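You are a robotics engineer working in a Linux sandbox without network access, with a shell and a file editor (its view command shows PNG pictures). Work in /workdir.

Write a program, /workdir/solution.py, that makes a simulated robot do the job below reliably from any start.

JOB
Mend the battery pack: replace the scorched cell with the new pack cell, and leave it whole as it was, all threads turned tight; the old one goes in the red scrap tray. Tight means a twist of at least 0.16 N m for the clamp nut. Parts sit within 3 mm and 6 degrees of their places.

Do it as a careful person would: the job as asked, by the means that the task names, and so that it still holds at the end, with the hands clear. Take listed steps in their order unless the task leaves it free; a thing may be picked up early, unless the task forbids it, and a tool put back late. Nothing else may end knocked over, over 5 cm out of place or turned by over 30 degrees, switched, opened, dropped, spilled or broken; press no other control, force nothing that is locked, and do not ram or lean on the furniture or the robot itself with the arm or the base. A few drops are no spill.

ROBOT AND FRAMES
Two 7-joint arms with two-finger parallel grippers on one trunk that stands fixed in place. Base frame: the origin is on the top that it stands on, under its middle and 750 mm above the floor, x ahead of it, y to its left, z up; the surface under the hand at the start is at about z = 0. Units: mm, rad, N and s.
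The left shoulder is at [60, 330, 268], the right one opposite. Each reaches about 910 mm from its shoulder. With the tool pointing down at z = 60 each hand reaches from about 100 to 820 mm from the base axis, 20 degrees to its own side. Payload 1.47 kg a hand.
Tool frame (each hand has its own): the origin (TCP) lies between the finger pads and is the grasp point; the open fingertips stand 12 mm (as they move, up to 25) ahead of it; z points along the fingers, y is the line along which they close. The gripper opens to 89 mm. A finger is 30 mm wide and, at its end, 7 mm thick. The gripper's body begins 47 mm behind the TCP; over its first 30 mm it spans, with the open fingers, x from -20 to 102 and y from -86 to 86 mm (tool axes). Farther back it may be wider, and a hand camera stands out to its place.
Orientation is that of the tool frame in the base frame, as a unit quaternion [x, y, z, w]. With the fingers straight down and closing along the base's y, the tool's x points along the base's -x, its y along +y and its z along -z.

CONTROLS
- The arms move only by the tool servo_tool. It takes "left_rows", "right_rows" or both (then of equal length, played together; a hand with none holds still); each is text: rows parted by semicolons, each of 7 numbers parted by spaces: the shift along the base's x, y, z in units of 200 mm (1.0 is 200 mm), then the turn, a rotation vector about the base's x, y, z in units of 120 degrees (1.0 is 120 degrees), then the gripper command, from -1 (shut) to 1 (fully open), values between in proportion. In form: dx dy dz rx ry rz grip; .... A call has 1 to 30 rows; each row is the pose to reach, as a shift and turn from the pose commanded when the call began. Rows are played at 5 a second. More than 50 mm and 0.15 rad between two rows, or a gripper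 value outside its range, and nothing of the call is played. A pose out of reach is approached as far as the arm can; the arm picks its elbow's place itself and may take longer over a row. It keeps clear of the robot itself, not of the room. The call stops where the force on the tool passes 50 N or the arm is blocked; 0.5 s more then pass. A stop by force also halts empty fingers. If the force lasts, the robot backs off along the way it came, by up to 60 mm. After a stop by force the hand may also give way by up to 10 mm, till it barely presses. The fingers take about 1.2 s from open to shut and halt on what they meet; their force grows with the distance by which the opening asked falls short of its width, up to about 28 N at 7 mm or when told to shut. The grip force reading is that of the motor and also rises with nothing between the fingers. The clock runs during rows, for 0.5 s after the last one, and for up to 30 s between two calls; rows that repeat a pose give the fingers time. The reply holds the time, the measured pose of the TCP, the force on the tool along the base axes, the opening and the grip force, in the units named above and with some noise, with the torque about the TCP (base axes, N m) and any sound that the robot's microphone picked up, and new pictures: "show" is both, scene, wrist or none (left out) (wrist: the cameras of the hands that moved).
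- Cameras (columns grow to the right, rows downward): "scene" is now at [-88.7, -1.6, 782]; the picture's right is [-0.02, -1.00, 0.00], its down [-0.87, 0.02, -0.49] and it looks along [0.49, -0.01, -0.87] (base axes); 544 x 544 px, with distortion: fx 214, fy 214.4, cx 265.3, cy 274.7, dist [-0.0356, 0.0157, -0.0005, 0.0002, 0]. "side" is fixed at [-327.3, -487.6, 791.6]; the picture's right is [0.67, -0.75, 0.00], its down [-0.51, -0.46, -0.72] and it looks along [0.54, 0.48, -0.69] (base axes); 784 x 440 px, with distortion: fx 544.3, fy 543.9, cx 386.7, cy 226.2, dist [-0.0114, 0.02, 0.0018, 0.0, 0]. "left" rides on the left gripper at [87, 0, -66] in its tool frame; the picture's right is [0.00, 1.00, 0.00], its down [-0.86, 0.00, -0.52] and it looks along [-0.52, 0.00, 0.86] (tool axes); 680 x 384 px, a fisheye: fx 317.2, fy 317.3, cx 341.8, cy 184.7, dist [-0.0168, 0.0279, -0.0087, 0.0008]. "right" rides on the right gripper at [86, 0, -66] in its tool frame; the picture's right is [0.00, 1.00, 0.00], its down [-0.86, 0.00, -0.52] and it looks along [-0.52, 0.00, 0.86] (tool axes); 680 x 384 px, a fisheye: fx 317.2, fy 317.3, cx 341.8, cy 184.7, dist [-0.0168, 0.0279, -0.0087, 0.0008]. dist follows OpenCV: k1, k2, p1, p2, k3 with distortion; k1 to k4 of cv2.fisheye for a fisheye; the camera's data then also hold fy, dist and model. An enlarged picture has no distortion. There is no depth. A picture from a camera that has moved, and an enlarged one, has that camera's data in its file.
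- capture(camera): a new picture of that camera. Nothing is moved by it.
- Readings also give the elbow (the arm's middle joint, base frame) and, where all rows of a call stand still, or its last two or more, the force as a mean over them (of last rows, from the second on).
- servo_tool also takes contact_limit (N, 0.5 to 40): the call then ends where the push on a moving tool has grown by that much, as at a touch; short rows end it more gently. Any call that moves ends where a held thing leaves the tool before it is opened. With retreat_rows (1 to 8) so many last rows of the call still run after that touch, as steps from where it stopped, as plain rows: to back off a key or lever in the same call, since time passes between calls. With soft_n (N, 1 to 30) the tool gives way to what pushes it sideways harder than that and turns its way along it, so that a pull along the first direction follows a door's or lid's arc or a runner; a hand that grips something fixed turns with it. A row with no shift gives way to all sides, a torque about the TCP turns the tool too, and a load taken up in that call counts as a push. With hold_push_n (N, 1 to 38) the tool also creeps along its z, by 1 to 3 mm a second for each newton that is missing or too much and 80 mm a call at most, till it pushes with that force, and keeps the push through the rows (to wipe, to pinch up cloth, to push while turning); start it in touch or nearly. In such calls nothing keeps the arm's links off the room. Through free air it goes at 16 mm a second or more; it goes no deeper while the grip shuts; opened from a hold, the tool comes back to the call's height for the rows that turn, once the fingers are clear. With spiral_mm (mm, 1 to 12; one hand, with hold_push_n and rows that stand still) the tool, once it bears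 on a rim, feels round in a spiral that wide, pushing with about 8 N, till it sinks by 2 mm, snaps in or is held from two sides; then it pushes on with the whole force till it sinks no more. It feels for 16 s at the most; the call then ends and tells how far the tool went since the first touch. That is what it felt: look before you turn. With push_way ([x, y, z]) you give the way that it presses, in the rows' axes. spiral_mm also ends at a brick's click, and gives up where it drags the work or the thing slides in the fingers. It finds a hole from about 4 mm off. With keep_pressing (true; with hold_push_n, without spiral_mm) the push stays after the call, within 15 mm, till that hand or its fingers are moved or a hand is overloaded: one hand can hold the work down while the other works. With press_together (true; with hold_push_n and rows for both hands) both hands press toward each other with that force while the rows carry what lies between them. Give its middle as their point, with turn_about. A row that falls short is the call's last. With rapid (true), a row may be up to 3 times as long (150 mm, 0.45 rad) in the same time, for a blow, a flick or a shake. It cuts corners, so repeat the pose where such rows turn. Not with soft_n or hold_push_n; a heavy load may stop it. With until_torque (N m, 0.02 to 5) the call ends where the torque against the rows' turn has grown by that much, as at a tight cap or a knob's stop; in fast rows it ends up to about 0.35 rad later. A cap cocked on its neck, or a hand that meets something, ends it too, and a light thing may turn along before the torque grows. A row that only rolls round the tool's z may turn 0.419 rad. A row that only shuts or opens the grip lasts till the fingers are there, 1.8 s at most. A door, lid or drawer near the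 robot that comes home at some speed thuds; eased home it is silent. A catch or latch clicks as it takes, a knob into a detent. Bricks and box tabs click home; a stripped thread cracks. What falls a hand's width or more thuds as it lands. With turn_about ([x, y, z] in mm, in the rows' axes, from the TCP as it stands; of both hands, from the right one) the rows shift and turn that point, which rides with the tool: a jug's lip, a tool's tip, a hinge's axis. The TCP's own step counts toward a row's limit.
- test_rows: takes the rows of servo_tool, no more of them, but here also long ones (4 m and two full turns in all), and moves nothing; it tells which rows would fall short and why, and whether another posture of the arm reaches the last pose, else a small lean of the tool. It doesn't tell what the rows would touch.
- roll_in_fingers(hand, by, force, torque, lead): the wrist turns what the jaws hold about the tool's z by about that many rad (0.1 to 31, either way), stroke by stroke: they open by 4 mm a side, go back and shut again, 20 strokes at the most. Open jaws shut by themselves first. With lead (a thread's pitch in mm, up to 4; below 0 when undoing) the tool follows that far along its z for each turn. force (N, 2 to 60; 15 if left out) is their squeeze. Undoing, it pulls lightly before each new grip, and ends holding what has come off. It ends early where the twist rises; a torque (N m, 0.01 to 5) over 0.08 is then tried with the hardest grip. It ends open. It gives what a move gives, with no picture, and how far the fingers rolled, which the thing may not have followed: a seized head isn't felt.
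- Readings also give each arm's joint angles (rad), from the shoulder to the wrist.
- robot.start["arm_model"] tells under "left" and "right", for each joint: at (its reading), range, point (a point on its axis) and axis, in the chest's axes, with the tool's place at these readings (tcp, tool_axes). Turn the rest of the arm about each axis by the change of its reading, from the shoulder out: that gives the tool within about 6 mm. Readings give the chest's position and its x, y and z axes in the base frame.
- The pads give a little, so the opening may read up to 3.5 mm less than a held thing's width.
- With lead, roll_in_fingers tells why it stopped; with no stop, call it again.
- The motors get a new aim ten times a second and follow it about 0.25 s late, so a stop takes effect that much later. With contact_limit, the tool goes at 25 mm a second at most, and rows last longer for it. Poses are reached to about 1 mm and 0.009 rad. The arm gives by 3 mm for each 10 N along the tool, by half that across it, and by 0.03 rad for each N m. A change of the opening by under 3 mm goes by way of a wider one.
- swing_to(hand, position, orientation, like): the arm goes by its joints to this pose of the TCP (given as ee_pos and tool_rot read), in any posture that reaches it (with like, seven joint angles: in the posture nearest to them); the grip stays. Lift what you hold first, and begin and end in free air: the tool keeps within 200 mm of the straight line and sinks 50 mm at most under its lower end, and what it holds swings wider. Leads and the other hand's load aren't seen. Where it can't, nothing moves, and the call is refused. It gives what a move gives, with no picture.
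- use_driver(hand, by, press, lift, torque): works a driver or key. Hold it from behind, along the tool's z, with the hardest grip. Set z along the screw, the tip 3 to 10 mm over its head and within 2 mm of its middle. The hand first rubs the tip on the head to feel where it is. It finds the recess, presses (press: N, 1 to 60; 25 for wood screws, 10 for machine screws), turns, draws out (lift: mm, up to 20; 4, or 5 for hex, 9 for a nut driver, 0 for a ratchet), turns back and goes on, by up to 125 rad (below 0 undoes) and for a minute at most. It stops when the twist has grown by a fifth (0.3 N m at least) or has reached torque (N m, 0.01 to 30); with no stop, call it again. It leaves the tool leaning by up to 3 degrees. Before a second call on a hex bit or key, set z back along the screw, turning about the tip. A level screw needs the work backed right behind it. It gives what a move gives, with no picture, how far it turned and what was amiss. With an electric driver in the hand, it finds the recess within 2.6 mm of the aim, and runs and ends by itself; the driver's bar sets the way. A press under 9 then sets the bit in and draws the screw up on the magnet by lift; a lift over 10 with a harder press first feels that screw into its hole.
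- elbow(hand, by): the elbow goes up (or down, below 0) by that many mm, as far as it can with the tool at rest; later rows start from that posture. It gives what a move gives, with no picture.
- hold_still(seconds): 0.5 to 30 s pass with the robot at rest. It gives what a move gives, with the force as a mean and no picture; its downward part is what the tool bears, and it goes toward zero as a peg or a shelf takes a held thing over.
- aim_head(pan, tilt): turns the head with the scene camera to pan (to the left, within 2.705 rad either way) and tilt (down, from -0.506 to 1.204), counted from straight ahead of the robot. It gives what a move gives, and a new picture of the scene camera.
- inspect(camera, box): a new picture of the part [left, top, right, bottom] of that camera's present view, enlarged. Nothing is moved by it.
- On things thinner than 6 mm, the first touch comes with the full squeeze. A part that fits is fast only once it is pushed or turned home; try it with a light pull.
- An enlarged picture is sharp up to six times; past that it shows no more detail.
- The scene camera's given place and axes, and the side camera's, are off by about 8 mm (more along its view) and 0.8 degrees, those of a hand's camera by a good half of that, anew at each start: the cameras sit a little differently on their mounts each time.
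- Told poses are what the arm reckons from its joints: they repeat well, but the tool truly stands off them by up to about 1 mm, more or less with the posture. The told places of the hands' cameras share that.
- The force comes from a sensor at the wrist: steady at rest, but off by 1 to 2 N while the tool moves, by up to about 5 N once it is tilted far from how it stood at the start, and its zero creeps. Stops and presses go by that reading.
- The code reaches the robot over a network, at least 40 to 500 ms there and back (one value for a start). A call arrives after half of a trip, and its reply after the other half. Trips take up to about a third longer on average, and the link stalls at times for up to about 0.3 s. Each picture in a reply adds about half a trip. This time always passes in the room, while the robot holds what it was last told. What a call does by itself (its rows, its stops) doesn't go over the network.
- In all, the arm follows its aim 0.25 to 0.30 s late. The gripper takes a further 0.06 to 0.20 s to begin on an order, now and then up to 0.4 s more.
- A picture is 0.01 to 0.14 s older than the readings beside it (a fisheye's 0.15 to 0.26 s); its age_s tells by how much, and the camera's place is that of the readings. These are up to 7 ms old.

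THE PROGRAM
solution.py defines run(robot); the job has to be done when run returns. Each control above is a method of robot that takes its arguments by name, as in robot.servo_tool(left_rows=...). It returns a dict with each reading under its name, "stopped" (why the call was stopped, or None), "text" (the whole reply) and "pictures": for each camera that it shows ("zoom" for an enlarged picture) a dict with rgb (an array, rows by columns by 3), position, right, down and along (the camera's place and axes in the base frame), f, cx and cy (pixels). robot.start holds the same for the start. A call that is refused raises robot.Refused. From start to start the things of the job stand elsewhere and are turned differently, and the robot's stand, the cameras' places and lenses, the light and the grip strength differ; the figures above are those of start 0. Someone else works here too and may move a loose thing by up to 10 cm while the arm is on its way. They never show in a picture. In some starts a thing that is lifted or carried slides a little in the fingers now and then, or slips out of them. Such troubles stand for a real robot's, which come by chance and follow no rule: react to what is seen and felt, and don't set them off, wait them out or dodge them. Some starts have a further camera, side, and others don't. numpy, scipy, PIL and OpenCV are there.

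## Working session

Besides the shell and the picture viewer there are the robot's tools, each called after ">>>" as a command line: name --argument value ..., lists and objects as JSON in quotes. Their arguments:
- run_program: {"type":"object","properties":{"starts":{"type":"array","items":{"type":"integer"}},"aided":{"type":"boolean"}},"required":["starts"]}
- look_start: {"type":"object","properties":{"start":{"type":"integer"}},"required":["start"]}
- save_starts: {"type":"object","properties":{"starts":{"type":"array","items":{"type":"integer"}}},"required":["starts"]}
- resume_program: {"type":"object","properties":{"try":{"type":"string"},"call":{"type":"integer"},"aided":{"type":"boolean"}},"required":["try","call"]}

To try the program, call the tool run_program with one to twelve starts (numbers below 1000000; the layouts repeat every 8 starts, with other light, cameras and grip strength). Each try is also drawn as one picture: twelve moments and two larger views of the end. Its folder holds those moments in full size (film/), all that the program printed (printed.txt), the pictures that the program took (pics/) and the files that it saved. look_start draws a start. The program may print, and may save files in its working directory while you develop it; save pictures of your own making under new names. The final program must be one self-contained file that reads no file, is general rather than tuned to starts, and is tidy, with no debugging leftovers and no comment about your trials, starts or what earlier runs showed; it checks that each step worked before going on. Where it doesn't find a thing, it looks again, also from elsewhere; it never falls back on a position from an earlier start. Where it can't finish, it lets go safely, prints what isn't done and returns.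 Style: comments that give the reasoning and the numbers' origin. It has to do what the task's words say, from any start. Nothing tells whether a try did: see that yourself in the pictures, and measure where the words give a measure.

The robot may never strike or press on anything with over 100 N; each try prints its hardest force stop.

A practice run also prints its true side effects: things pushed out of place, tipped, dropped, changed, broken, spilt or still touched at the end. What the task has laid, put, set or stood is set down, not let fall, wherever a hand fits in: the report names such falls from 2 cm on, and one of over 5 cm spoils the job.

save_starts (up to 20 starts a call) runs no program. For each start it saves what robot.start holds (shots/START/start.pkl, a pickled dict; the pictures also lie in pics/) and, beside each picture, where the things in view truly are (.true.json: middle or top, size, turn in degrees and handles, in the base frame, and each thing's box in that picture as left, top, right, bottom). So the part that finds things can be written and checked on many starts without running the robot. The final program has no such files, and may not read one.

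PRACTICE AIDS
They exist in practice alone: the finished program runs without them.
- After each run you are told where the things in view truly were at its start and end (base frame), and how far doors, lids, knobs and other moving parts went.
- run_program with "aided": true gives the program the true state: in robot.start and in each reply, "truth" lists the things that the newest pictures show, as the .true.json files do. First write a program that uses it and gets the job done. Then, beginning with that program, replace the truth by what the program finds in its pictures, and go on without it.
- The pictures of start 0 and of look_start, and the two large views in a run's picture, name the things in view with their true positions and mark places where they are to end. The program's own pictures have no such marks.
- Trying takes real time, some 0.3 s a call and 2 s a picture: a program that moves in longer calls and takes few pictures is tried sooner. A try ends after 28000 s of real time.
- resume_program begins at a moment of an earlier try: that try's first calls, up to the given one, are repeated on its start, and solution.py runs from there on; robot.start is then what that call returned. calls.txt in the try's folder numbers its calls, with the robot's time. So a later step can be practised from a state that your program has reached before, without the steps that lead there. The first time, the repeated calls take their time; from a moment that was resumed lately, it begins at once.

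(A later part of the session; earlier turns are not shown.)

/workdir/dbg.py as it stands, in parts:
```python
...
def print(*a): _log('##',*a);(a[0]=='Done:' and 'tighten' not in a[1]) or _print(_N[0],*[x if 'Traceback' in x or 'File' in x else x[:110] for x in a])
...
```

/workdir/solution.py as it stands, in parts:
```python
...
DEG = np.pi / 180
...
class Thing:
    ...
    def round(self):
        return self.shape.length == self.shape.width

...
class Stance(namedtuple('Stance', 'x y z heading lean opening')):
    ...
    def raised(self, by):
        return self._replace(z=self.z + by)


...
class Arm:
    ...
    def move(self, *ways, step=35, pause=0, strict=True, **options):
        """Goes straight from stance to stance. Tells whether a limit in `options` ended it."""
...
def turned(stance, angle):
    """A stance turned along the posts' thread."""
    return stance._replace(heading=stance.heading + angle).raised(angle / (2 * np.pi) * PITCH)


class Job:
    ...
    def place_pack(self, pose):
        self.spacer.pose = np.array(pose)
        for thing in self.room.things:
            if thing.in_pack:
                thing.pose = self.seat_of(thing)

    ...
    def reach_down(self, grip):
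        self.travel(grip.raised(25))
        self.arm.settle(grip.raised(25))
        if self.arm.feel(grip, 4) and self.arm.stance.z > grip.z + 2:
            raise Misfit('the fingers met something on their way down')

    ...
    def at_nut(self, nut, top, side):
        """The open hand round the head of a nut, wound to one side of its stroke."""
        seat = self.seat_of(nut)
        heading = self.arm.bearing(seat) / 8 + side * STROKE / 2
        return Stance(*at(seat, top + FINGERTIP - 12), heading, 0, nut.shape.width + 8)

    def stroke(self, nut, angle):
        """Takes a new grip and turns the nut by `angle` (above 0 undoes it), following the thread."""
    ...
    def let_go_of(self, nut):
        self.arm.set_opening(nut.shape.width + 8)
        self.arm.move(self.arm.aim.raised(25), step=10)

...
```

>>> run_program --starts '[152,154,155,156,157,158,159,160,161,162,163]'

```text
start 152: the program ran to its end; ended at 1323 s after 635 calls; force stops 0; side effects: none; picture: runs/078_start152/film.png
truly, at the start (base frame, mm): battery pack base middle [125.0, 43.0, 59.0], turned -83.0 degrees; pack cell middle [121.0, 81.0, 42.0], turned -83.0 degrees; pack cell middle [124.0, 56.0, 42.0], turned -83.0 degrees; pack cell middle [221.0, 313.0, 37.0], turned -66.0 degrees; pack cell middle [130.0, 4.0, 42.0], turned -83.0 degrees; cell spacer middle [125.0, 43.0, 60.0], turned -83.0 degrees; copper bus bar middle [125.0, 43.0, 78.0], turned -83.0 degrees; pressure pad middle [125.0, 43.0, 85.0], turned -83.0 degrees; protection board middle [125.0, 43.0, 94.0], turned -83.0 degrees; pack lid middle [125.0, 43.0, 102.0], turned -83.0 degrees; clamp nut middle [118.0, 106.0, 114.0], turned -83.0 degrees; clamp nut middle [133.0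, -21.0, 114.0], turned -83.0 degrees; scorched cell middle [127.0, 30.0, 42.0], turned -83.0 degrees; red scrap tray top [200.0, -357.0, 4.0], turned -75.0 degrees; dust blower middle [328.0, 335.0, 56.0], turned -85.0 degrees; leaflet middle [319.0, 2.0, 133.0], turned -90.0 degrees
truly, at the end (base frame, mm): battery pack base middle [125.0, 39.0, 59.0], turned -81.0 degrees; pack cell middle [119.0, 78.0, 42.0], turned -81.0 degrees; pack cell middle [123.0, 52.0, 42.0], turned -81.0 degrees; pack cell middle [127.0, 26.0, 42.0], turned -3.0 degrees; pack cell middle [131.0, 1.0, 42.0], turned -81.0 degrees; cell spacer middle [125.0, 39.0, 60.0], turned -81.0 degrees; copper bus bar middle [125.0, 39.0, 78.0], turned -82.0 degrees; pressure pad middle [125.0, 39.0, 85.0], turned -82.0 degrees; protection board middle [125.0, 39.0, 94.0], turned -82.0 degrees; pack lid middle [125.0, 39.0, 102.0], turned -81.0 degrees; clamp nut middle [116.0, 102.0, 114.0], turned -5.0 degrees; clamp nut middle [135.0, -24.0, 114.0], turned 101.0 degrees; scorched cell middle [200.0, -358.0, 37.0], turned 169.0 degrees; red scrap tray top [200.0, -357.0, 4.0], turned -75.0 degrees; green t-shirt middle [318.0, 535.0, 37.0], its own corners (two of the hem, then the upper outer ends) [[291.0, 504.0, 6.0], [302.0, 562.0, 5.0], [287.0, 623.0, 5.0], [356.0, 489.0, 5.0]], the middle of its top edge [331.0, 594.0, 41.0], 20% lying open; dust blower middle [328.0, 335.0, 56.0], turned -85.0 degrees
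Done: finding the pack
Done: looking round with the left hand
Done: looking round with the right hand
Done: finding the new cell and the red tray
Done: taking off the left nut
Done: taking off the right nut
Done: taking off the lid
Trying again: the protection board slipped out of the fingers
Done: taking off the protection board
Done: taking off the pressure pad
Done: taking off the bus bar
Done: finding the scorched cell
Done: putting the scorched cell in the red tray
Done: fitting the new cell
Done: fitting the bus bar
Done: fitting the pressure pad
Done: fitting the protection board
Done: fitting the lid
Done: screwing on the right nut
Done: screwing on the left nut
Done: tightening the nuts

start 154: the program ran to its end; ended at 1217 s after 620 calls; force stops 0; side effects: none; picture: runs/078_start154/film.png
truly, at the start (base frame, mm): battery pack base middle [139.0, 31.0, 59.0], turned -95.0 degrees; pack cell middle [142.0, 70.0, 42.0], turned -95.0 degrees; pack cell middle [140.0, 44.0, 42.0], turned -95.0 degrees; pack cell middle [200.0, 304.0, 37.0], turned -57.0 degrees; pack cell middle [135.0, -8.0, 42.0], turned -95.0 degrees; cell spacer middle [139.0, 31.0, 60.0], turned -95.0 degrees; copper bus bar middle [139.0, 31.0, 78.0], turned -95.0 degrees; pressure pad middle [139.0, 31.0, 85.0], turned -95.0 degrees; protection board middle [139.0, 31.0, 94.0], turned -95.0 degrees; pack lid middle [139.0, 31.0, 102.0], turned -95.0 degrees; clamp nut middle [145.0, 95.0, 114.0], turned -95.0 degrees; clamp nut middle [133.0, -33.0, 114.0], turned -95.0 degrees; scorched cell middle [137.0, 18.0, 42.0], turned -95.0 degrees; red scrap tray top [210.0, -330.0, 4.0], turned -106.0 degrees; dust blower middle [328.0, 335.0, 56.0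], turned -85.0 degrees; leaflet middle [318.0, 15.0, 133.0], turned -90.0 degrees
truly, at the end (base frame, mm): battery pack base middle [136.0, 35.0, 59.0], turned -96.0 degrees; pack cell middle [140.0, 73.0, 42.0], turned -96.0 degrees; pack cell middle [138.0, 48.0, 42.0], turned -96.0 degrees; pack cell middle [135.0, 21.0, 42.0], turned -136.0 degrees; pack cell middle [132.0, -4.0, 42.0], turned -96.0 degrees; cell spacer middle [136.0, 34.0, 60.0], turned -96.0 degrees; copper bus bar middle [136.0, 35.0, 78.0], turned -96.0 degrees; pressure pad middle [136.0, 35.0, 85.0], turned -96.0 degrees; protection board middle [136.0, 35.0, 94.0], turned -96.0 degrees; pack lid middle [136.0, 35.0, 102.0], turned -96.0 degrees; clamp nut middle [143.0, 98.0, 114.0], turned -3.0 degrees; clamp nut middle [130.0, -29.0, 114.0], turned 84.0 degrees; scorched cell middle [210.0, -331.0, 37.0], turned -180.0 degrees; red scrap tray top [210.0, -330.0, 4.0], turned -106.0 degrees; green t-shirt middle [318.0, 535.0, 37.0], its own corners (two of the hem, then the upper outer ends) [[291.0, 504.0, 6.0], [302.0, 562.0, 5.0], [287.0, 623.0, 5.0], [356.0, 489.0, 5.0]], the middle of its top edge [331.0, 594.0, 41.0], 20% lying open; dust blower middle [328.0, 335.0, 56.0], turned -85.0 degrees
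Done: finding the pack
Done: looking round with the left hand
Done: looking round with the right hand
Done: finding the new cell and the red tray
Done: taking off the left nut
Done: taking off the right nut
Done: taking off the lid
Done: taking off the protection board
Done: taking off the pressure pad
Done: taking off the bus bar
Done: finding the scorched cell
Done: putting the scorched cell in the red tray
Done: fitting the new cell
Done: fitting the bus bar
Done: fitting the pressure pad
Done: fitting the protection board
Trying again: the lid has been moved
Done: fitting the lid
Done: screwing on the right nut
Done: screwing on the left nut
Done: tightening the nuts

start 155: the program ran to its end; ended at 1461 s after 689 calls; force stops 0; side effects: none; picture: runs/078_start155/film.png
truly, at the start (base frame, mm): battery pack base middle [108.0, -10.0, 59.0], turned -89.0 degrees; pack cell middle [107.0, 29.0, 42.0], turned -89.0 degrees; pack cell middle [108.0, 3.0, 42.0], turned -89.0 degrees; pack cell middle [201.0, 337.0, 37.0], turned -112.0 degrees; pack cell middle [109.0, -49.0, 42.0], turned -89.0 degrees; cell spacer middle [108.0, -10.0, 60.0], turned -89.0 degrees; copper bus bar middle [108.0, -10.0, 78.0], turned -89.0 degrees; pressure pad middle [108.0, -10.0, 85.0], turned -89.0 degrees; protection board middle [108.0, -10.0, 94.0], turned -89.0 degrees; pack lid middle [108.0, -10.0, 102.0], turned -89.0 degrees; clamp nut middle [106.0, 54.0, 114.0], turned -89.0 degrees; clamp nut middle [110.0, -74.0, 114.0], turned -89.0 degrees; scorched cell middle [108.0, -23.0, 42.0], turned -89.0 degrees; red scrap tray top [204.0, -347.0, 4.0], turned -64.0 degrees; folded t-shirt middle [540.0, 98.0, 31.0], turned 1.0 degrees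; leaflet middle [301.0, -9.0, 133.0], turned -89.0 degrees
truly, at the end (base frame, mm): battery pack base middle [108.0, -9.0, 59.0], turned -89.0 degrees; pack cell middle [107.0, 30.0, 42.0], turned -89.0 degrees; pack cell middle [108.0, 4.0, 42.0], turned -89.0 degrees; pack cell middle [109.0, -22.0, 42.0], turned -168.0 degrees; pack cell middle [108.0, -47.0, 42.0], turned -89.0 degrees; cell spacer middle [108.0, -9.0, 60.0], turned -89.0 degrees; pressure pad middle [108.0, -9.0, 85.0], turned -89.0 degrees; protection board middle [108.0, -9.0, 94.0], turned -89.0 degrees; pack lid middle [108.0, -9.0, 102.0], turned -89.0 degrees; clamp nut middle [107.0, 55.0, 114.0], turned 107.0 degrees; clamp nut middle [109.0, -73.0, 114.0], turned 90.0 degrees; scorched cell middle [204.0, -348.0, 37.0], turned 174.0 degrees; red scrap tray top [204.0, -347.0, 4.0], turned -64.0 degrees; green t-shirt middle [318.0, 535.0, 37.0], its own corners (two of the hem, then the upper outer ends) [[291.0, 504.0, 6.0], [302.0, 562.0, 5.0], [287.0, 624.0, 5.0], [356.0, 489.0, 5.0]], the middle of its top edge [331.0, 594.0, 41.0], 20% lying open; dust blower middle [328.0, 335.0, 56.0], turned -85.0 degrees; washing basket middle [198.0, 540.0, 30.0], turned -90.0 degrees
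Done: finding the pack
Done: looking round with the left hand
Done: looking round with the right hand
Done: finding the new cell and the red tray
Done: taking off the left nut
Done: taking off the right nut
Done: taking off the lid
Done: taking off the protection board
Done: taking off the pressure pad
Done: taking off the bus bar
Done: finding the scorched cell
Done: putting the scorched cell in the red tray
Done: fitting the new cell
Done: fitting the bus bar
Done: fitting the pressure pad
Done: fitting the protection board
Done: fitting the lid
Done: screwing on the right nut
Trying again: the left nut has been moved
Trying again: the left nut has been moved
Done: screwing on the left nut
Done: tightening the nuts

start 156: the program ran to its end; ended at 1253 s after 622 calls; force stops 0; side effects: none; picture: runs/078_start156/film.png
truly, at the start (base frame, mm): battery pack base middle [136.0, 47.0, 59.0], turned -99.0 degrees; pack cell middle [142.0, 86.0, 42.0], turned -99.0 degrees; pack cell middle [138.0, 60.0, 42.0], turned -99.0 degrees; pack cell middle [219.0, 300.0, 37.0], turned -82.0 degrees; pack cell middle [130.0, 9.0, 42.0], turned -99.0 degrees; cell spacer middle [136.0, 47.0, 60.0], turned -99.0 degrees; copper bus bar middle [136.0, 47.0, 78.0], turned -99.0 degrees; pressure pad middle [136.0, 47.0, 85.0], turned -99.0 degrees; protection board middle [136.0, 47.0, 94.0], turned -99.0 degrees; pack lid middle [136.0, 47.0, 102.0], turned -99.0 degrees; clamp nut middle [146.0, 110.0, 114.0], turned -99.0 degrees; clamp nut middle [126.0, -16.0, 114.0], turned -99.0 degrees; scorched cell middle [134.0, 34.0, 42.0], turned -99.0 degrees; red scrap tray top [183.0, -311.0, 4.0], turned -97.0 degrees; leaflet middle [318.0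, 15.0, 133.0], turned -90.0 degrees; dust blower middle [328.0, 335.0, 56.0], turned -85.0 degrees
truly, at the end (base frame, mm): battery pack base middle [134.0, 45.0, 59.0], turned -97.0 degrees; pack cell middle [138.0, 83.0, 42.0], turned -97.0 degrees; pack cell middle [135.0, 57.0, 42.0], turned -96.0 degrees; pack cell middle [133.0, 31.0, 42.0], turned -17.0 degrees; pack cell middle [129.0, 6.0, 42.0], turned -97.0 degrees; cell spacer middle [134.0, 44.0, 60.0], turned -97.0 degrees; copper bus bar middle [134.0, 45.0, 78.0], turned -97.0 degrees; pressure pad middle [134.0, 45.0, 85.0], turned -97.0 degrees; protection board middle [133.0, 45.0, 94.0], turned -97.0 degrees; pack lid middle [134.0, 45.0, 102.0], turned -97.0 degrees; clamp nut middle [141.0, 108.0, 114.0], turned -16.0 degrees; clamp nut middle [126.0, -19.0, 114.0], turned 103.0 degrees; scorched cell middle [183.0, -311.0, 37.0], turned -171.0 degrees; red scrap tray top [183.0, -311.0, 4.0], turned -97.0 degrees; green t-shirt middle [318.0, 535.0, 37.0], its own corners (two of the hem, then the upper outer ends) [[291.0, 504.0, 6.0], [302.0, 562.0, 5.0], [287.0, 624.0, 5.0], [356.0, 489.0, 5.0]], the middle of its top edge [331.0, 594.0, 41.0], 20% lying open; dust blower middle [328.0, 335.0, 56.0], turned -85.0 degrees
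Done: finding the pack
Done: looking round with the left hand
Done: looking round with the right hand
Done: finding the new cell and the red tray
Done: taking off the left nut
Done: taking off the right nut
Done: taking off the lid
Done: taking off the protection board
Done: taking off the pressure pad
Done: taking off the bus bar
Done: finding the scorched cell
Done: putting the scorched cell in the red tray
Done: fitting the new cell
Done: fitting the bus bar
Done: fitting the pressure pad
Done: fitting the protection board
Done: fitting the lid
Done: screwing on the right nut
Done: screwing on the left nut
Done: tightening the nuts

start 157: the program ran to its end; ended at 1383 s after 740 calls; force stops 0; side effects: none; picture: runs/078_start157/film.png
truly, at the start (base frame, mm): battery pack base middle [143.0, 35.0, 59.0], turned -93.0 degrees; pack cell middle [145.0, 74.0, 42.0], turned -93.0 degrees; pack cell middle [144.0, 48.0, 42.0], turned -93.0 degrees; pack cell middle [225.0, 306.0, 37.0], turned -77.0 degrees; pack cell middle [141.0, -4.0, 42.0], turned -93.0 degrees; cell spacer middle [143.0, 35.0, 60.0], turned -93.0 degrees; copper bus bar middle [143.0, 35.0, 78.0], turned -93.0 degrees; pressure pad middle [143.0, 35.0, 85.0], turned -93.0 degrees; protection board middle [143.0, 35.0, 94.0], turned -93.0 degrees; pack lid middle [143.0, 35.0, 102.0], turned -93.0 degrees; clamp nut middle [146.0, 99.0, 114.0], turned -93.0 degrees; clamp nut middle [140.0, -29.0, 114.0], turned -93.0 degrees; scorched cell middle [143.0, 22.0, 42.0], turned -93.0 degrees; red scrap tray top [225.0, -331.0, 4.0], turned -59.0 degrees; leaflet middle [318.0, 15.0, 133.0], turned -90.0 degrees; dust blower middle [328.0, 335.0, 56.0],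 turned -85.0 degrees
truly, at the end (base frame, mm): battery pack base middle [146.0, 36.0, 59.0], turned -96.0 degrees; pack cell middle [149.0, 75.0, 42.0], turned -96.0 degrees; pack cell middle [147.0, 49.0, 42.0], turned -96.0 degrees; pack cell middle [144.0, 23.0, 42.0], turned -19.0 degrees; pack cell middle [141.0, -2.0, 42.0], turned -96.0 degrees; cell spacer middle [145.0, 36.0, 60.0], turned -96.0 degrees; copper bus bar middle [146.0, 37.0, 78.0], turned -96.0 degrees; pressure pad middle [145.0, 36.0, 85.0], turned -96.0 degrees; protection board middle [145.0, 37.0, 94.0], turned -96.0 degrees; pack lid middle [145.0, 36.0, 102.0], turned -96.0 degrees; clamp nut middle [153.0, 100.0, 114.0], turned -7.0 degrees; clamp nut middle [138.0, -27.0, 114.0], turned 82.0 degrees; scorched cell middle [224.0, -330.0, 37.0], turned -180.0 degrees; red scrap tray top [225.0, -331.0, 4.0], turned -59.0 degrees; green t-shirt middle [318.0, 535.0, 37.0], its own corners (two of the hem, then the upper outer ends) [[291.0, 504.0, 6.0], [302.0, 562.0, 5.0], [287.0, 624.0, 5.0], [356.0, 489.0, 5.0]], the middle of its top edge [331.0, 594.0, 41.0], 20% lying open; dust blower middle [328.0, 335.0, 56.0], turned -85.0 degrees
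Done: finding the pack
Done: looking round with the left hand
Done: looking round with the right hand
Done: finding the new cell and the red tray
Done: taking off the left nut
Done: taking off the right nut
Done: taking off the lid
Done: taking off the protection board
Done: taking off the pressure pad
Done: taking off the bus bar
Done: finding the scorched cell
Trying again: the scorched cell slipped out of the fingers
Done: putting the scorched cell in the red tray
Done: fitting the new cell
Done: fitting the bus bar
Done: fitting the pressure pad
Trying again: the protection board slipped out of the fingers
Done: fitting the protection board
Done: fitting the lid
Done: screwing on the right nut
Done: screwing on the left nut
Done: tightening the nuts

start 158: the program ran to its end; ended at 1284 s after 683 calls; force stops 0; side effects: none; picture: runs/078_start158/film.png
truly, at the start (base frame, mm): battery pack base middle [131.0, 42.0, 59.0], turned -96.0 degrees; pack cell middle [135.0, 80.0, 42.0], turned -96.0 degrees; pack cell middle [132.0, 54.0, 42.0], turned -96.0 degrees; pack cell middle [225.0, 338.0, 37.0], turned -88.0 degrees; pack cell middle [127.0, 3.0, 42.0], turned -96.0 degrees; cell spacer middle [131.0, 42.0, 60.0], turned -96.0 degrees; copper bus bar middle [131.0, 42.0, 78.0], turned -96.0 degrees; pressure pad middle [131.0, 42.0, 85.0], turned -96.0 degrees; protection board middle [131.0, 42.0, 94.0], turned -96.0 degrees; pack lid middle [131.0, 42.0, 102.0], turned -96.0 degrees; clamp nut middle [137.0, 105.0, 114.0], turned -96.0 degrees; clamp nut middle [124.0, -22.0, 114.0], turned -96.0 degrees; scorched cell middle [129.0, 29.0, 42.0], turned -96.0 degrees; red scrap tray top [200.0, -300.0, 4.0], turned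 -116.0 degrees; leaflet middle [318.0, 15.0, 133.0], turned -90.0 degrees; leaflet middle [547.0, 445.0, 133.0], turned -90.0 degrees
truly, at the end (base frame, mm): battery pack base middle [129.0, 30.0, 59.0], turned -95.0 degrees; pack cell middle [132.0, 70.0, 42.0], turned -95.0 degrees; pack cell middle [130.0, 44.0, 42.0], turned -94.0 degrees; pack cell middle [128.0, 18.0, 42.0], turned -47.0 degrees; pack cell middle [126.0, -8.0, 42.0], turned -95.0 degrees; cell spacer middle [129.0, 31.0, 60.0], turned -95.0 degrees; copper bus bar middle [129.0, 31.0, 78.0], turned -95.0 degrees; pressure pad middle [128.0, 31.0, 85.0], turned -95.0 degrees; protection board middle [128.0, 31.0, 94.0], turned -95.0 degrees; pack lid middle [129.0, 31.0, 102.0], turned -95.0 degrees; clamp nut middle [134.0, 94.0, 114.0], turned -16.0 degrees; clamp nut middle [124.0, -33.0, 114.0], turned 87.0 degrees; scorched cell middle [200.0, -300.0, 37.0], turned -167.0 degrees; red scrap tray top [200.0, -300.0, 4.0], turned -116.0 degrees; green t-shirt middle [318.0, 535.0, 37.0], its own corners (two of the hem, then the upper outer ends) [[291.0, 504.0, 6.0], [302.0, 562.0, 5.0], [287.0, 623.0, 5.0], [356.0, 489.0, 5.0]], the middle of its top edge [331.0, 594.0, 41.0], 20% lying open; dust blower middle [328.0, 335.0, 56.0], turned -85.0 degrees
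Done: finding the pack
Done: looking round with the left hand
Done: looking round with the right hand
Done: finding the new cell and the red tray
Done: taking off the left nut
Done: taking off the right nut
Done: taking off the lid
Done: taking off the protection board
Done: taking off the pressure pad
Done: taking off the bus bar
Done: finding the scorched cell
Done: putting the scorched cell in the red tray
Done: fitting the new cell
Done: fitting the bus bar
Trying again: the fingers did not close on the pressure pad
Done: fitting the pressure pad
Done: fitting the protection board
Done: fitting the lid
Done: screwing on the right nut
Done: screwing on the left nut
Done: tightening the nuts

start 159: the program ran to its end; ended at 1291 s after 626 calls; force stops 0; side effects: none; picture: runs/078_start159/film.png
truly, at the start (base frame, mm): battery pack base middle [125.0, 14.0, 59.0], turned -82.0 degrees; pack cell middle [120.0, 52.0, 42.0], turned -82.0 degrees; pack cell middle [123.0, 27.0, 42.0], turned -82.0 degrees; pack cell middle [170.0, 324.0, 37.0], turned -109.0 degrees; pack cell middle [130.0, -25.0, 42.0], turned -82.0 degrees; cell spacer middle [125.0, 14.0, 60.0], turned -82.0 degrees; copper bus bar middle [125.0, 14.0, 78.0], turned -82.0 degrees; pressure pad middle [125.0, 14.0, 85.0], turned -82.0 degrees; protection board middle [125.0, 14.0, 94.0], turned -82.0 degrees; pack lid middle [125.0, 14.0, 102.0], turned -82.0 degrees; clamp nut middle [117.0, 77.0, 114.0], turned -82.0 degrees; clamp nut middle [133.0, -50.0, 114.0], turned -82.0 degrees; scorched cell middle [127.0, 1.0, 42.0], turned -82.0 degrees; red scrap tray top [223.0, -371.0, 4.0], turned -105.0 degrees; leaflet middle [318.0, 15.0, 133.0], turned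 -90.0 degrees; folded t-shirt middle [540.0, 98.0, 31.0], turned 1.0 degrees
truly, at the end (base frame, mm): battery pack base middle [123.0, 13.0, 59.0], turned -82.0 degrees; pack cell middle [118.0, 51.0, 42.0], turned -82.0 degrees; pack cell middle [121.0, 26.0, 42.0], turned -82.0 degrees; pack cell middle [125.0, 1.0, 42.0], turned -179.0 degrees; pack cell middle [128.0, -25.0, 42.0], turned -82.0 degrees; cell spacer middle [123.0, 13.0, 60.0], turned -82.0 degrees; pressure pad middle [123.0, 13.0, 85.0], turned -82.0 degrees; protection board middle [123.0, 13.0, 94.0], turned -82.0 degrees; pack lid middle [123.0, 13.0, 102.0], turned -82.0 degrees; clamp nut middle [114.0, 76.0, 114.0], turned 1.0 degrees; clamp nut middle [132.0, -50.0, 114.0], turned 87.0 degrees; scorched cell middle [221.0, -372.0, 37.0], turned 166.0 degrees; red scrap tray top [223.0, -371.0, 4.0], turned -105.0 degrees; green t-shirt middle [318.0, 535.0, 37.0], its own corners (two of the hem, then the upper outer ends) [[291.0, 504.0, 6.0], [302.0, 562.0, 5.0], [287.0, 623.0, 5.0], [356.0, 489.0, 5.0]], the middle of its top edge [331.0, 594.0, 41.0], 20% lying open; dust blower middle [328.0, 335.0, 56.0], turned -85.0 degrees; washing basket middle [198.0, 540.0, 30.0], turned -90.0 degrees
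Done: finding the pack
Done: looking round with the left hand
Done: looking round with the right hand
Done: finding the new cell and the red tray
Done: taking off the left nut
Done: taking off the right nut
Done: taking off the lid
Done: taking off the protection board
Done: taking off the pressure pad
Done: taking off the bus bar
Done: finding the scorched cell
Done: putting the scorched cell in the red tray
Done: fitting the new cell
Done: fitting the bus bar
Done: fitting the pressure pad
Done: fitting the protection board
Done: fitting the lid
Done: screwing on the right nut
Done: screwing on the left nut
Done: tightening the nuts

start 160: the program ran to its end; ended at 1297 s after 637 calls; force stops 0; side effects: none; picture: runs/078_start160/film.png
truly, at the start (base frame, mm): battery pack base middle [125.0, 43.0, 59.0], turned -83.0 degrees; pack cell middle [121.0, 81.0, 42.0], turned -83.0 degrees; pack cell middle [124.0, 56.0, 42.0], turned -83.0 degrees; pack cell middle [221.0, 313.0, 37.0], turned -66.0 degrees; pack cell middle [130.0, 4.0, 42.0], turned -83.0 degrees; cell spacer middle [125.0, 43.0, 60.0], turned -83.0 degrees; copper bus bar middle [125.0, 43.0, 78.0], turned -83.0 degrees; pressure pad middle [125.0, 43.0, 85.0], turned -83.0 degrees; protection board middle [125.0, 43.0, 94.0], turned -83.0 degrees; pack lid middle [125.0, 43.0, 102.0], turned -83.0 degrees; clamp nut middle [118.0, 106.0, 114.0], turned -83.0 degrees; clamp nut middle [133.0, -21.0, 114.0], turned -83.0 degrees; scorched cell middle [127.0, 30.0, 42.0], turned -83.0 degrees; red scrap tray top [200.0, -357.0, 4.0], turned -75.0 degrees; leaflet middle [319.0, 2.0, 133.0], turned -90.0 degrees; dust blower middle [328.0, 335.0, 56.0], turned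 -85.0 degrees
truly, at the end (base frame, mm): battery pack base middle [127.0, 39.0, 59.0], turned -84.0 degrees; pack cell middle [123.0, 78.0, 42.0], turned -84.0 degrees; pack cell middle [126.0, 52.0, 42.0], turned -84.0 degrees; pack cell middle [128.0, 25.0, 42.0], turned -6.0 degrees; pack cell middle [131.0, 0.0, 42.0], turned -84.0 degrees; cell spacer middle [127.0, 38.0, 60.0], turned -85.0 degrees; pressure pad middle [127.0, 38.0, 85.0], turned -84.0 degrees; protection board middle [127.0, 39.0, 94.0], turned -84.0 degrees; pack lid middle [126.0, 39.0, 102.0], turned -84.0 degrees; clamp nut middle [121.0, 103.0, 114.0], turned 76.0 degrees; clamp nut middle [133.0, -25.0, 114.0], turned 89.0 degrees; scorched cell middle [196.0, -357.0, 37.0], turned 158.0 degrees; red scrap tray top [200.0, -357.0, 4.0], turned -75.0 degrees; green t-shirt middle [318.0, 535.0, 37.0], its own corners (two of the hem, then the upper outer ends) [[291.0, 504.0, 6.0], [302.0, 562.0, 5.0], [287.0, 623.0, 5.0], [356.0, 489.0, 5.0]], the middle of its top edge [331.0, 594.0, 41.0], 20% lying open; dust blower middle [328.0, 335.0, 56.0], turned -85.0 degrees; washing basket middle [198.0, 540.0, 30.0], turned -90.0 degrees
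Done: finding the pack
Done: looking round with the left hand
Done: looking round with the right hand
Done: finding the new cell and the red tray
Done: taking off the left nut
Done: taking off the right nut
Done: taking off the lid
Done: taking off the protection board
Done: taking off the pressure pad
Done: taking off the bus bar
Done: finding the scorched cell
Done: putting the scorched cell in the red tray
Done: fitting the new cell
Done: fitting the bus bar
Done: fitting the pressure pad
Done: fitting the protection board
Done: fitting the lid
Done: screwing on the right nut
Done: screwing on the left nut
Done: tightening the nuts

start 161: the program ran to its end; ended at 1158 s after 632 calls; force stops 0; side effects: none; picture: runs/078_start161/film.png
truly, at the start (base frame, mm): battery pack base middle [131.0, 45.0, 59.0], turned -83.0 degrees; pack cell middle [126.0, 83.0, 42.0], turned -83.0 degrees; pack cell middle [129.0, 58.0, 42.0], turned -83.0 degrees; pack cell middle [170.0, 326.0, 37.0], turned -86.0 degrees; pack cell middle [136.0, 6.0, 42.0], turned -83.0 degrees; cell spacer middle [131.0, 45.0, 60.0], turned -83.0 degrees; copper bus bar middle [131.0, 45.0, 78.0], turned -83.0 degrees; pressure pad middle [131.0, 45.0, 85.0], turned -83.0 degrees; protection board middle [131.0, 45.0, 94.0], turned -83.0 degrees; pack lid middle [131.0, 45.0, 102.0], turned -83.0 degrees; clamp nut middle [123.0, 108.0, 114.0], turned -83.0 degrees; clamp nut middle [139.0, -19.0, 114.0], turned -83.0 degrees; scorched cell middle [132.0, 32.0, 42.0], turned -83.0 degrees; red scrap tray top [189.0, -347.0, 4.0], turned -124.0 degrees; leaflet middle [318.0, 15.0, 133.0], turned -90.0 degrees; dust blower middle [328.0, 335.0, 56.0],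 turned -85.0 degrees
truly, at the end (base frame, mm): battery pack base middle [132.0, 41.0, 59.0], turned -85.0 degrees; pack cell middle [128.0, 80.0, 42.0], turned -85.0 degrees; pack cell middle [131.0, 54.0, 42.0], turned -85.0 degrees; pack cell middle [133.0, 28.0, 42.0], turned -157.0 degrees; pack cell middle [135.0, 2.0, 42.0], turned -85.0 degrees; cell spacer middle [132.0, 40.0, 60.0], turned -85.0 degrees; pressure pad middle [132.0, 41.0, 85.0], turned -85.0 degrees; protection board middle [132.0, 41.0, 94.0], turned -85.0 degrees; pack lid middle [132.0, 41.0, 102.0], turned -85.0 degrees; clamp nut middle [126.0, 104.0, 114.0], turned 19.0 degrees; clamp nut middle [137.0, -23.0, 114.0], turned 73.0 degrees; scorched cell middle [189.0, -348.0, 37.0], turned 172.0 degrees; red scrap tray top [189.0, -347.0, 4.0], turned -124.0 degrees; green t-shirt middle [318.0, 535.0, 37.0], its own corners (two of the hem, then the upper outer ends) [[291.0, 504.0, 6.0], [302.0, 562.0, 5.0], [287.0, 623.0, 5.0], [356.0, 489.0, 5.0]], the middle of its top edge [331.0, 594.0, 41.0], 20% lying open; dust blower middle [328.0, 335.0, 56.0], turned -85.0 degrees; washing basket middle [198.0, 540.0, 30.0], turned -90.0 degrees
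Done: finding the pack
Done: looking round with the left hand
Done: looking round with the right hand
Done: finding the new cell and the red tray
Done: taking off the left nut
Done: taking off the right nut
Done: taking off the lid
Done: taking off the protection board
Done: taking off the pressure pad
Done: taking off the bus bar
Done: finding the scorched cell
Done: putting the scorched cell in the red tray
Done: fitting the new cell
Done: fitting the bus bar
Done: fitting the pressure pad
Done: fitting the protection board
Done: fitting the lid
Done: screwing on the right nut
Done: screwing on the left nut
Done: tightening the nuts

start 162: the program ran to its end; ended at 1425 s after 805 calls; force stops 0; side effects: none; picture: runs/078_start162/film.png
truly, at the start (base frame, mm): battery pack base middle [139.0, 31.0, 59.0], turned -95.0 degrees; pack cell middle [142.0, 70.0, 42.0], turned -95.0 degrees; pack cell middle [140.0, 44.0, 42.0], turned -95.0 degrees; pack cell middle [200.0, 304.0, 37.0], turned -57.0 degrees; pack cell middle [135.0, -8.0, 42.0], turned -95.0 degrees; cell spacer middle [139.0, 31.0, 60.0], turned -95.0 degrees; copper bus bar middle [139.0, 31.0, 78.0], turned -95.0 degrees; pressure pad middle [139.0, 31.0, 85.0], turned -95.0 degrees; protection board middle [139.0, 31.0, 94.0], turned -95.0 degrees; pack lid middle [139.0, 31.0, 102.0], turned -95.0 degrees; clamp nut middle [145.0, 95.0, 114.0], turned -95.0 degrees; clamp nut middle [133.0, -33.0, 114.0], turned -95.0 degrees; scorched cell middle [137.0, 18.0, 42.0], turned -95.0 degrees; red scrap tray top [210.0, -329.0, 4.0], turned -106.0 degrees; dust blower middle [328.0, 335.0, 56.0], turned -85.0 degrees; leaflet middle [318.0, 15.0, 133.0],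 turned -90.0 degrees
truly, at the end (base frame, mm): battery pack base middle [137.0, 32.0, 59.0], turned -96.0 degrees; pack cell middle [141.0, 71.0, 42.0], turned -95.0 degrees; pack cell middle [139.0, 45.0, 42.0], turned -95.0 degrees; pack cell middle [137.0, 19.0, 42.0], turned 50.0 degrees; pack cell middle [134.0, -6.0, 42.0], turned -95.0 degrees; cell spacer middle [138.0, 32.0, 60.0], turned -96.0 degrees; pressure pad middle [137.0, 32.0, 85.0], turned -96.0 degrees; protection board middle [137.0, 32.0, 94.0], turned -96.0 degrees; pack lid middle [137.0, 32.0, 102.0], turned -96.0 degrees; clamp nut middle [144.0, 96.0, 114.0], turned -129.0 degrees; clamp nut middle [131.0, -31.0, 114.0], turned 86.0 degrees; scorched cell middle [210.0, -330.0, 37.0], turned -180.0 degrees; red scrap tray top [210.0, -329.0, 4.0], turned -106.0 degrees; green t-shirt middle [318.0, 535.0, 37.0], its own corners (two of the hem, then the upper outer ends) [[291.0, 504.0, 6.0], [302.0, 562.0, 5.0], [287.0, 624.0, 5.0], [356.0, 489.0, 5.0]], the middle of its top edge [331.0, 594.0, 41.0], 20% lying open; dust blower middle [328.0, 335.0, 56.0], turned -85.0 degrees; washing basket middle [198.0, 540.0, 30.0], turned -90.0 degrees
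Done: finding the pack
Done: looking round with the left hand
Done: looking round with the right hand
Done: finding the new cell and the red tray
Done: taking off the left nut
Done: taking off the right nut
Done: taking off the lid
Trying again: the protection board slipped out of the fingers
Done: taking off the protection board
Done: taking off the pressure pad
Done: taking off the bus bar
Done: finding the scorched cell
Done: putting the scorched cell in the red tray
Trying again: the new cell slipped out of the fingers
Done: fitting the new cell
Done: fitting the bus bar
Done: fitting the pressure pad
Done: fitting the protection board
Done: fitting the lid
Done: screwing on the right nut
Trying again: the left nut has been moved
Trying again: the left nut has been moved
Done: screwing on the left nut
Done: tightening the nuts

start 163: the program ran to its end; ended at 1371 s after 627 calls; force stops 0; side effects: none; picture: runs/078_start163/film.png
truly, at the start (base frame, mm): battery pack base middle [108.0, -10.0, 59.0], turned -89.0 degrees; pack cell middle [107.0, 29.0, 42.0], turned -89.0 degrees; pack cell middle [108.0, 3.0, 42.0], turned -89.0 degrees; pack cell middle [201.0, 337.0, 37.0], turned -112.0 degrees; pack cell middle [109.0, -49.0, 42.0], turned -89.0 degrees; cell spacer middle [108.0, -10.0, 60.0], turned -89.0 degrees; copper bus bar middle [108.0, -10.0, 78.0], turned -89.0 degrees; pressure pad middle [108.0, -10.0, 85.0], turned -89.0 degrees; protection board middle [108.0, -10.0, 94.0], turned -89.0 degrees; pack lid middle [108.0, -10.0, 102.0], turned -89.0 degrees; clamp nut middle [106.0, 54.0, 114.0], turned -89.0 degrees; clamp nut middle [110.0, -74.0, 114.0], turned -89.0 degrees; scorched cell middle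 [108.0, -23.0, 42.0], turned -89.0 degrees; red scrap tray top [204.0, -347.0, 4.0], turned -64.0 degrees; folded t-shirt middle [540.0, 98.0, 31.0], turned 1.0 degrees; leaflet middle [301.0, -10.0, 133.0], turned -89.0 degrees
truly, at the end (base frame, mm): battery pack base middle [110.0, -7.0, 59.0], turned -91.0 degrees; pack cell middle [111.0, 32.0, 42.0], turned -90.0 degrees; pack cell middle [110.0, 6.0, 42.0], turned -90.0 degrees; pack cell middle [110.0, -20.0, 42.0], turned -170.0 degrees; pack cell middle [110.0, -46.0, 42.0], turned -90.0 degrees; cell spacer middle [110.0, -7.0, 60.0], turned -91.0 degrees; copper bus bar middle [111.0, -7.0, 78.0], turned -91.0 degrees; pressure pad middle [111.0, -7.0, 85.0], turned -91.0 degrees; protection board middle [111.0, -7.0, 94.0], turned -91.0 degrees; pack lid middle [111.0, -7.0, 102.0], turned -91.0 degrees; clamp nut middle [111.0, 57.0, 114.0], turned 146.0 degrees; clamp nut middle [110.0, -71.0, 114.0], turned 23.0 degrees; scorched cell middle [204.0, -348.0, 37.0], turned 173.0 degrees; red scrap tray top [204.0, -347.0, 4.0], turned -64.0 degrees; green t-shirt middle [318.0, 535.0, 37.0], its own corners (two of the hem, then the upper outer ends) [[291.0, 504.0, 6.0], [302.0, 562.0, 5.0], [287.0, 623.0, 5.0], [356.0, 489.0, 5.0]], the middle of its top edge [331.0, 594.0, 41.0], 20% lying open; dust blower middle [328.0, 335.0, 56.0], turned -85.0 degrees
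Done: finding the pack
Done: looking round with the left hand
Done: looking round with the right hand
Done: finding the new cell and the red tray
Done: taking off the left nut
Done: taking off the right nut
Done: taking off the lid
Done: taking off the protection board
Done: taking off the pressure pad
Done: taking off the bus bar
Done: finding the scorched cell
Done: putting the scorched cell in the red tray
Done: fitting the new cell
Done: fitting the bus bar
Done: fitting the pressure pad
Done: fitting the protection board
Done: fitting the lid
Done: screwing on the right nut
Done: screwing on the left nut
Done: tightening the nuts
```

```bash
cd /workdir; ls runs/078_start163 runs/078_start163/film; tail -5 runs/078_start163/calls.txt | cut -c1-400; wc runs/078_start163/calls.txt
```

```text
runs/078_start163:
calls.txt
film
film.png
pics
printed.txt
solution.py

runs/078_start163/film:
00_0s.png
01_35s.png
02_90s.png
03_143s.png
04_212s.png
05_310s.png
06_493s.png
07_673s.png
08_837s.png
09_986s.png
10_1214s.png
11_1371s.png
623 1358.7 s servo_tool
624 1363.0 s servo_tool
625 1364.0 s servo_tool
626 1366.1 s servo_tool
627 1370.5 s servo_tool
  627  2508 13966 runs/078_start163/calls.txt
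```

View /workdir/runs/078_start162/film.png

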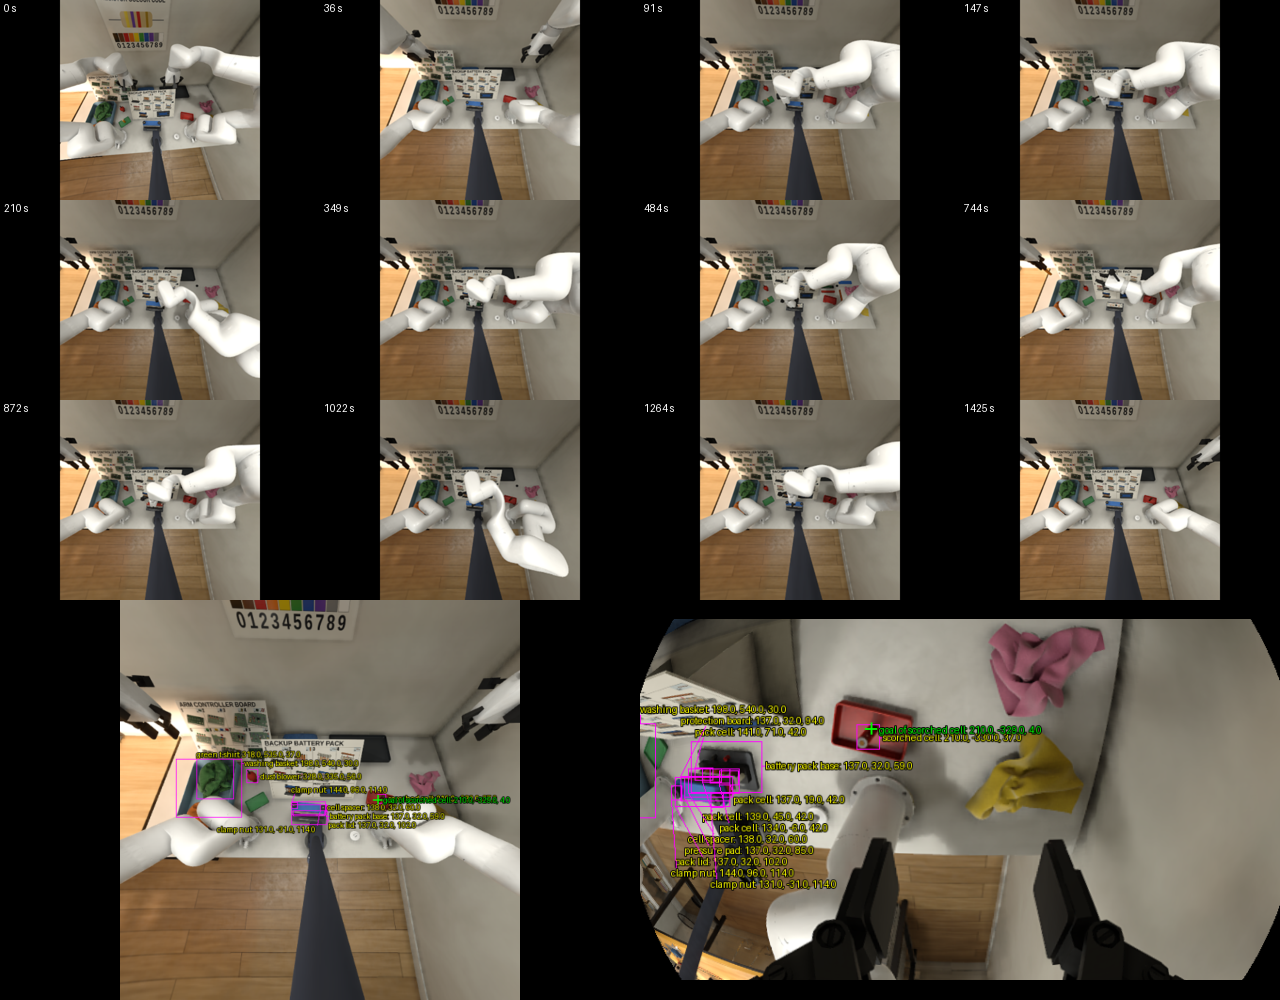

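```bash
cd /workdir && cp solution.py final_clean.py && cmp final_clean.py runs/078_start163/solution.py && cat > twist_tail.py <<'EOF'


def run(robot):
    job = Job(robot)
    job.arm = arm = job.arms[1]
    job.room.drawing = np.array(DRAWING)
    job.place_pack([*PACK[:2], job.plates[-1].seat, PACK[2] * DEG])
    for nut in job.nuts:
        job.reach_down(job.at_nut(nut, nut.seat + 2.5, 1))
        job.stroke(nut, -0.01)
        arm.move(arm.aim.raised(-2))
        out = []
        for _ in range(10):
            arm.move(turned(arm.aim, -0.04))
            out.append(round(arm.twist - arm.idle_twist, 2))
        print(nut.name, out, 'median', np.median(out[1:]))
        job.let_go_of(nut)
EOF
cat final_clean.py twist_tail.py > solution.py; echo "PACK, DRAWING = (110.3, -7, 89.4), (230.0, -110.0)" >> solution.py
```

```text
(no output)
```

>>> resume_program --try "078_start163" --call 627

```text
start 163: the program ran to its end; ended at 1422 s after 35 calls; force stops 0; side effects: none; picture: runs/079_start163/film.png
truly, at the start (base frame, mm): battery pack base middle [108.0, -10.0, 59.0], turned -89.0 degrees; pack cell middle [107.0, 29.0, 42.0], turned -89.0 degrees; pack cell middle [108.0, 3.0, 42.0], turned -89.0 degrees; pack cell middle [201.0, 337.0, 37.0], turned -112.0 degrees; pack cell middle [109.0, -49.0, 42.0], turned -89.0 degrees; cell spacer middle [108.0, -10.0, 60.0], turned -89.0 degrees; copper bus bar middle [108.0, -10.0, 78.0], turned -89.0 degrees; pressure pad middle [108.0, -10.0, 85.0], turned -89.0 degrees; protection board middle [108.0, -10.0, 94.0], turned -89.0 degrees; pack lid middle [108.0, -10.0, 102.0], turned -89.0 degrees; clamp nut middle [106.0, 54.0, 114.0], turned -89.0 degrees; clamp nut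 middle [110.0, -74.0, 114.0], turned -89.0 degrees; scorched cell middle [108.0, -23.0, 42.0], turned -89.0 degrees; red scrap tray top [204.0, -347.0, 4.0], turned -64.0 degrees; folded t-shirt middle [540.0, 98.0, 31.0], turned 1.0 degrees; leaflet middle [301.0, -10.0, 133.0], turned -89.0 degrees
truly, at the end (base frame, mm): battery pack base middle [110.0, -7.0, 59.0], turned -91.0 degrees; pack cell middle [111.0, 32.0, 42.0], turned -91.0 degrees; pack cell middle [110.0, 6.0, 42.0], turned -90.0 degrees; pack cell middle [110.0, -20.0, 42.0], turned -170.0 degrees; pack cell middle [110.0, -46.0, 42.0], turned -91.0 degrees; cell spacer middle [110.0, -7.0, 60.0], turned -91.0 degrees; copper bus bar middle [111.0, -7.0, 78.0], turned -91.0 degrees; pressure pad middle [110.0, -7.0, 85.0], turned -91.0 degrees; protection board middle [111.0, -7.0, 94.0], turned -91.0 degrees; pack lid middle [111.0, -7.0, 102.0], turned -91.0 degrees; clamp nut middle [111.0, 57.0, 114.0], turned 144.0 degrees; clamp nut middle [109.0, -71.0, 114.0], turned 8.0 degrees; scorched cell middle [204.0, -348.0, 37.0], turned 173.0 degrees; red scrap tray top [204.0, -347.0, 4.0], turned -64.0 degrees; output flange middle [28.0, -185.0, 25.0], turned -102.0 degrees; leaflet middle [301.0, -10.0, 133.0], turned -89.0 degrees
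left nut [0.3, 0.36, 0.36, 0.3, 0.29, 0.24, 0.27, 0.25, 0.2, 0.2] median 0.27
right nut [0.25, 0.28, 0.31, 0.29, 0.34, 0.27, 0.38, 0.32, 0.36, 0.27] median 0.31
```

```bash
cd /workdir && cp final_clean.py solution.py
```

```text
(no output)
```

```bash
cd /workdir && cmp solution.py runs/078_start163/solution.py && echo "same as the tested version" && grep -c "^def run" solution.py && tail -16 solution.py; grep -h -c "slipped" runs/078_*/printed.txt | tr '\n' ' '
```

```text
same as the tested version
1


def run(robot):
    job = Job(robot)
    steps = job.steps()
    try:
        while steps:
            job.persist(*steps[0][1:])
            print('Done:', steps.pop(0)[0])
    except Exception as reason:         # whatever it was, the hands still have to let go
        print(f'Giving up: {reason}')
        print('Not done:', '; '.join(step[0] for step in steps))
    try:
        job.finish()
    except (Misfit, robot.Refused) as reason:
        print(f'Not done: taking the hand back to its rest ({reason})')
1 0 0 0 2 0 0 0 0 2 0 
```

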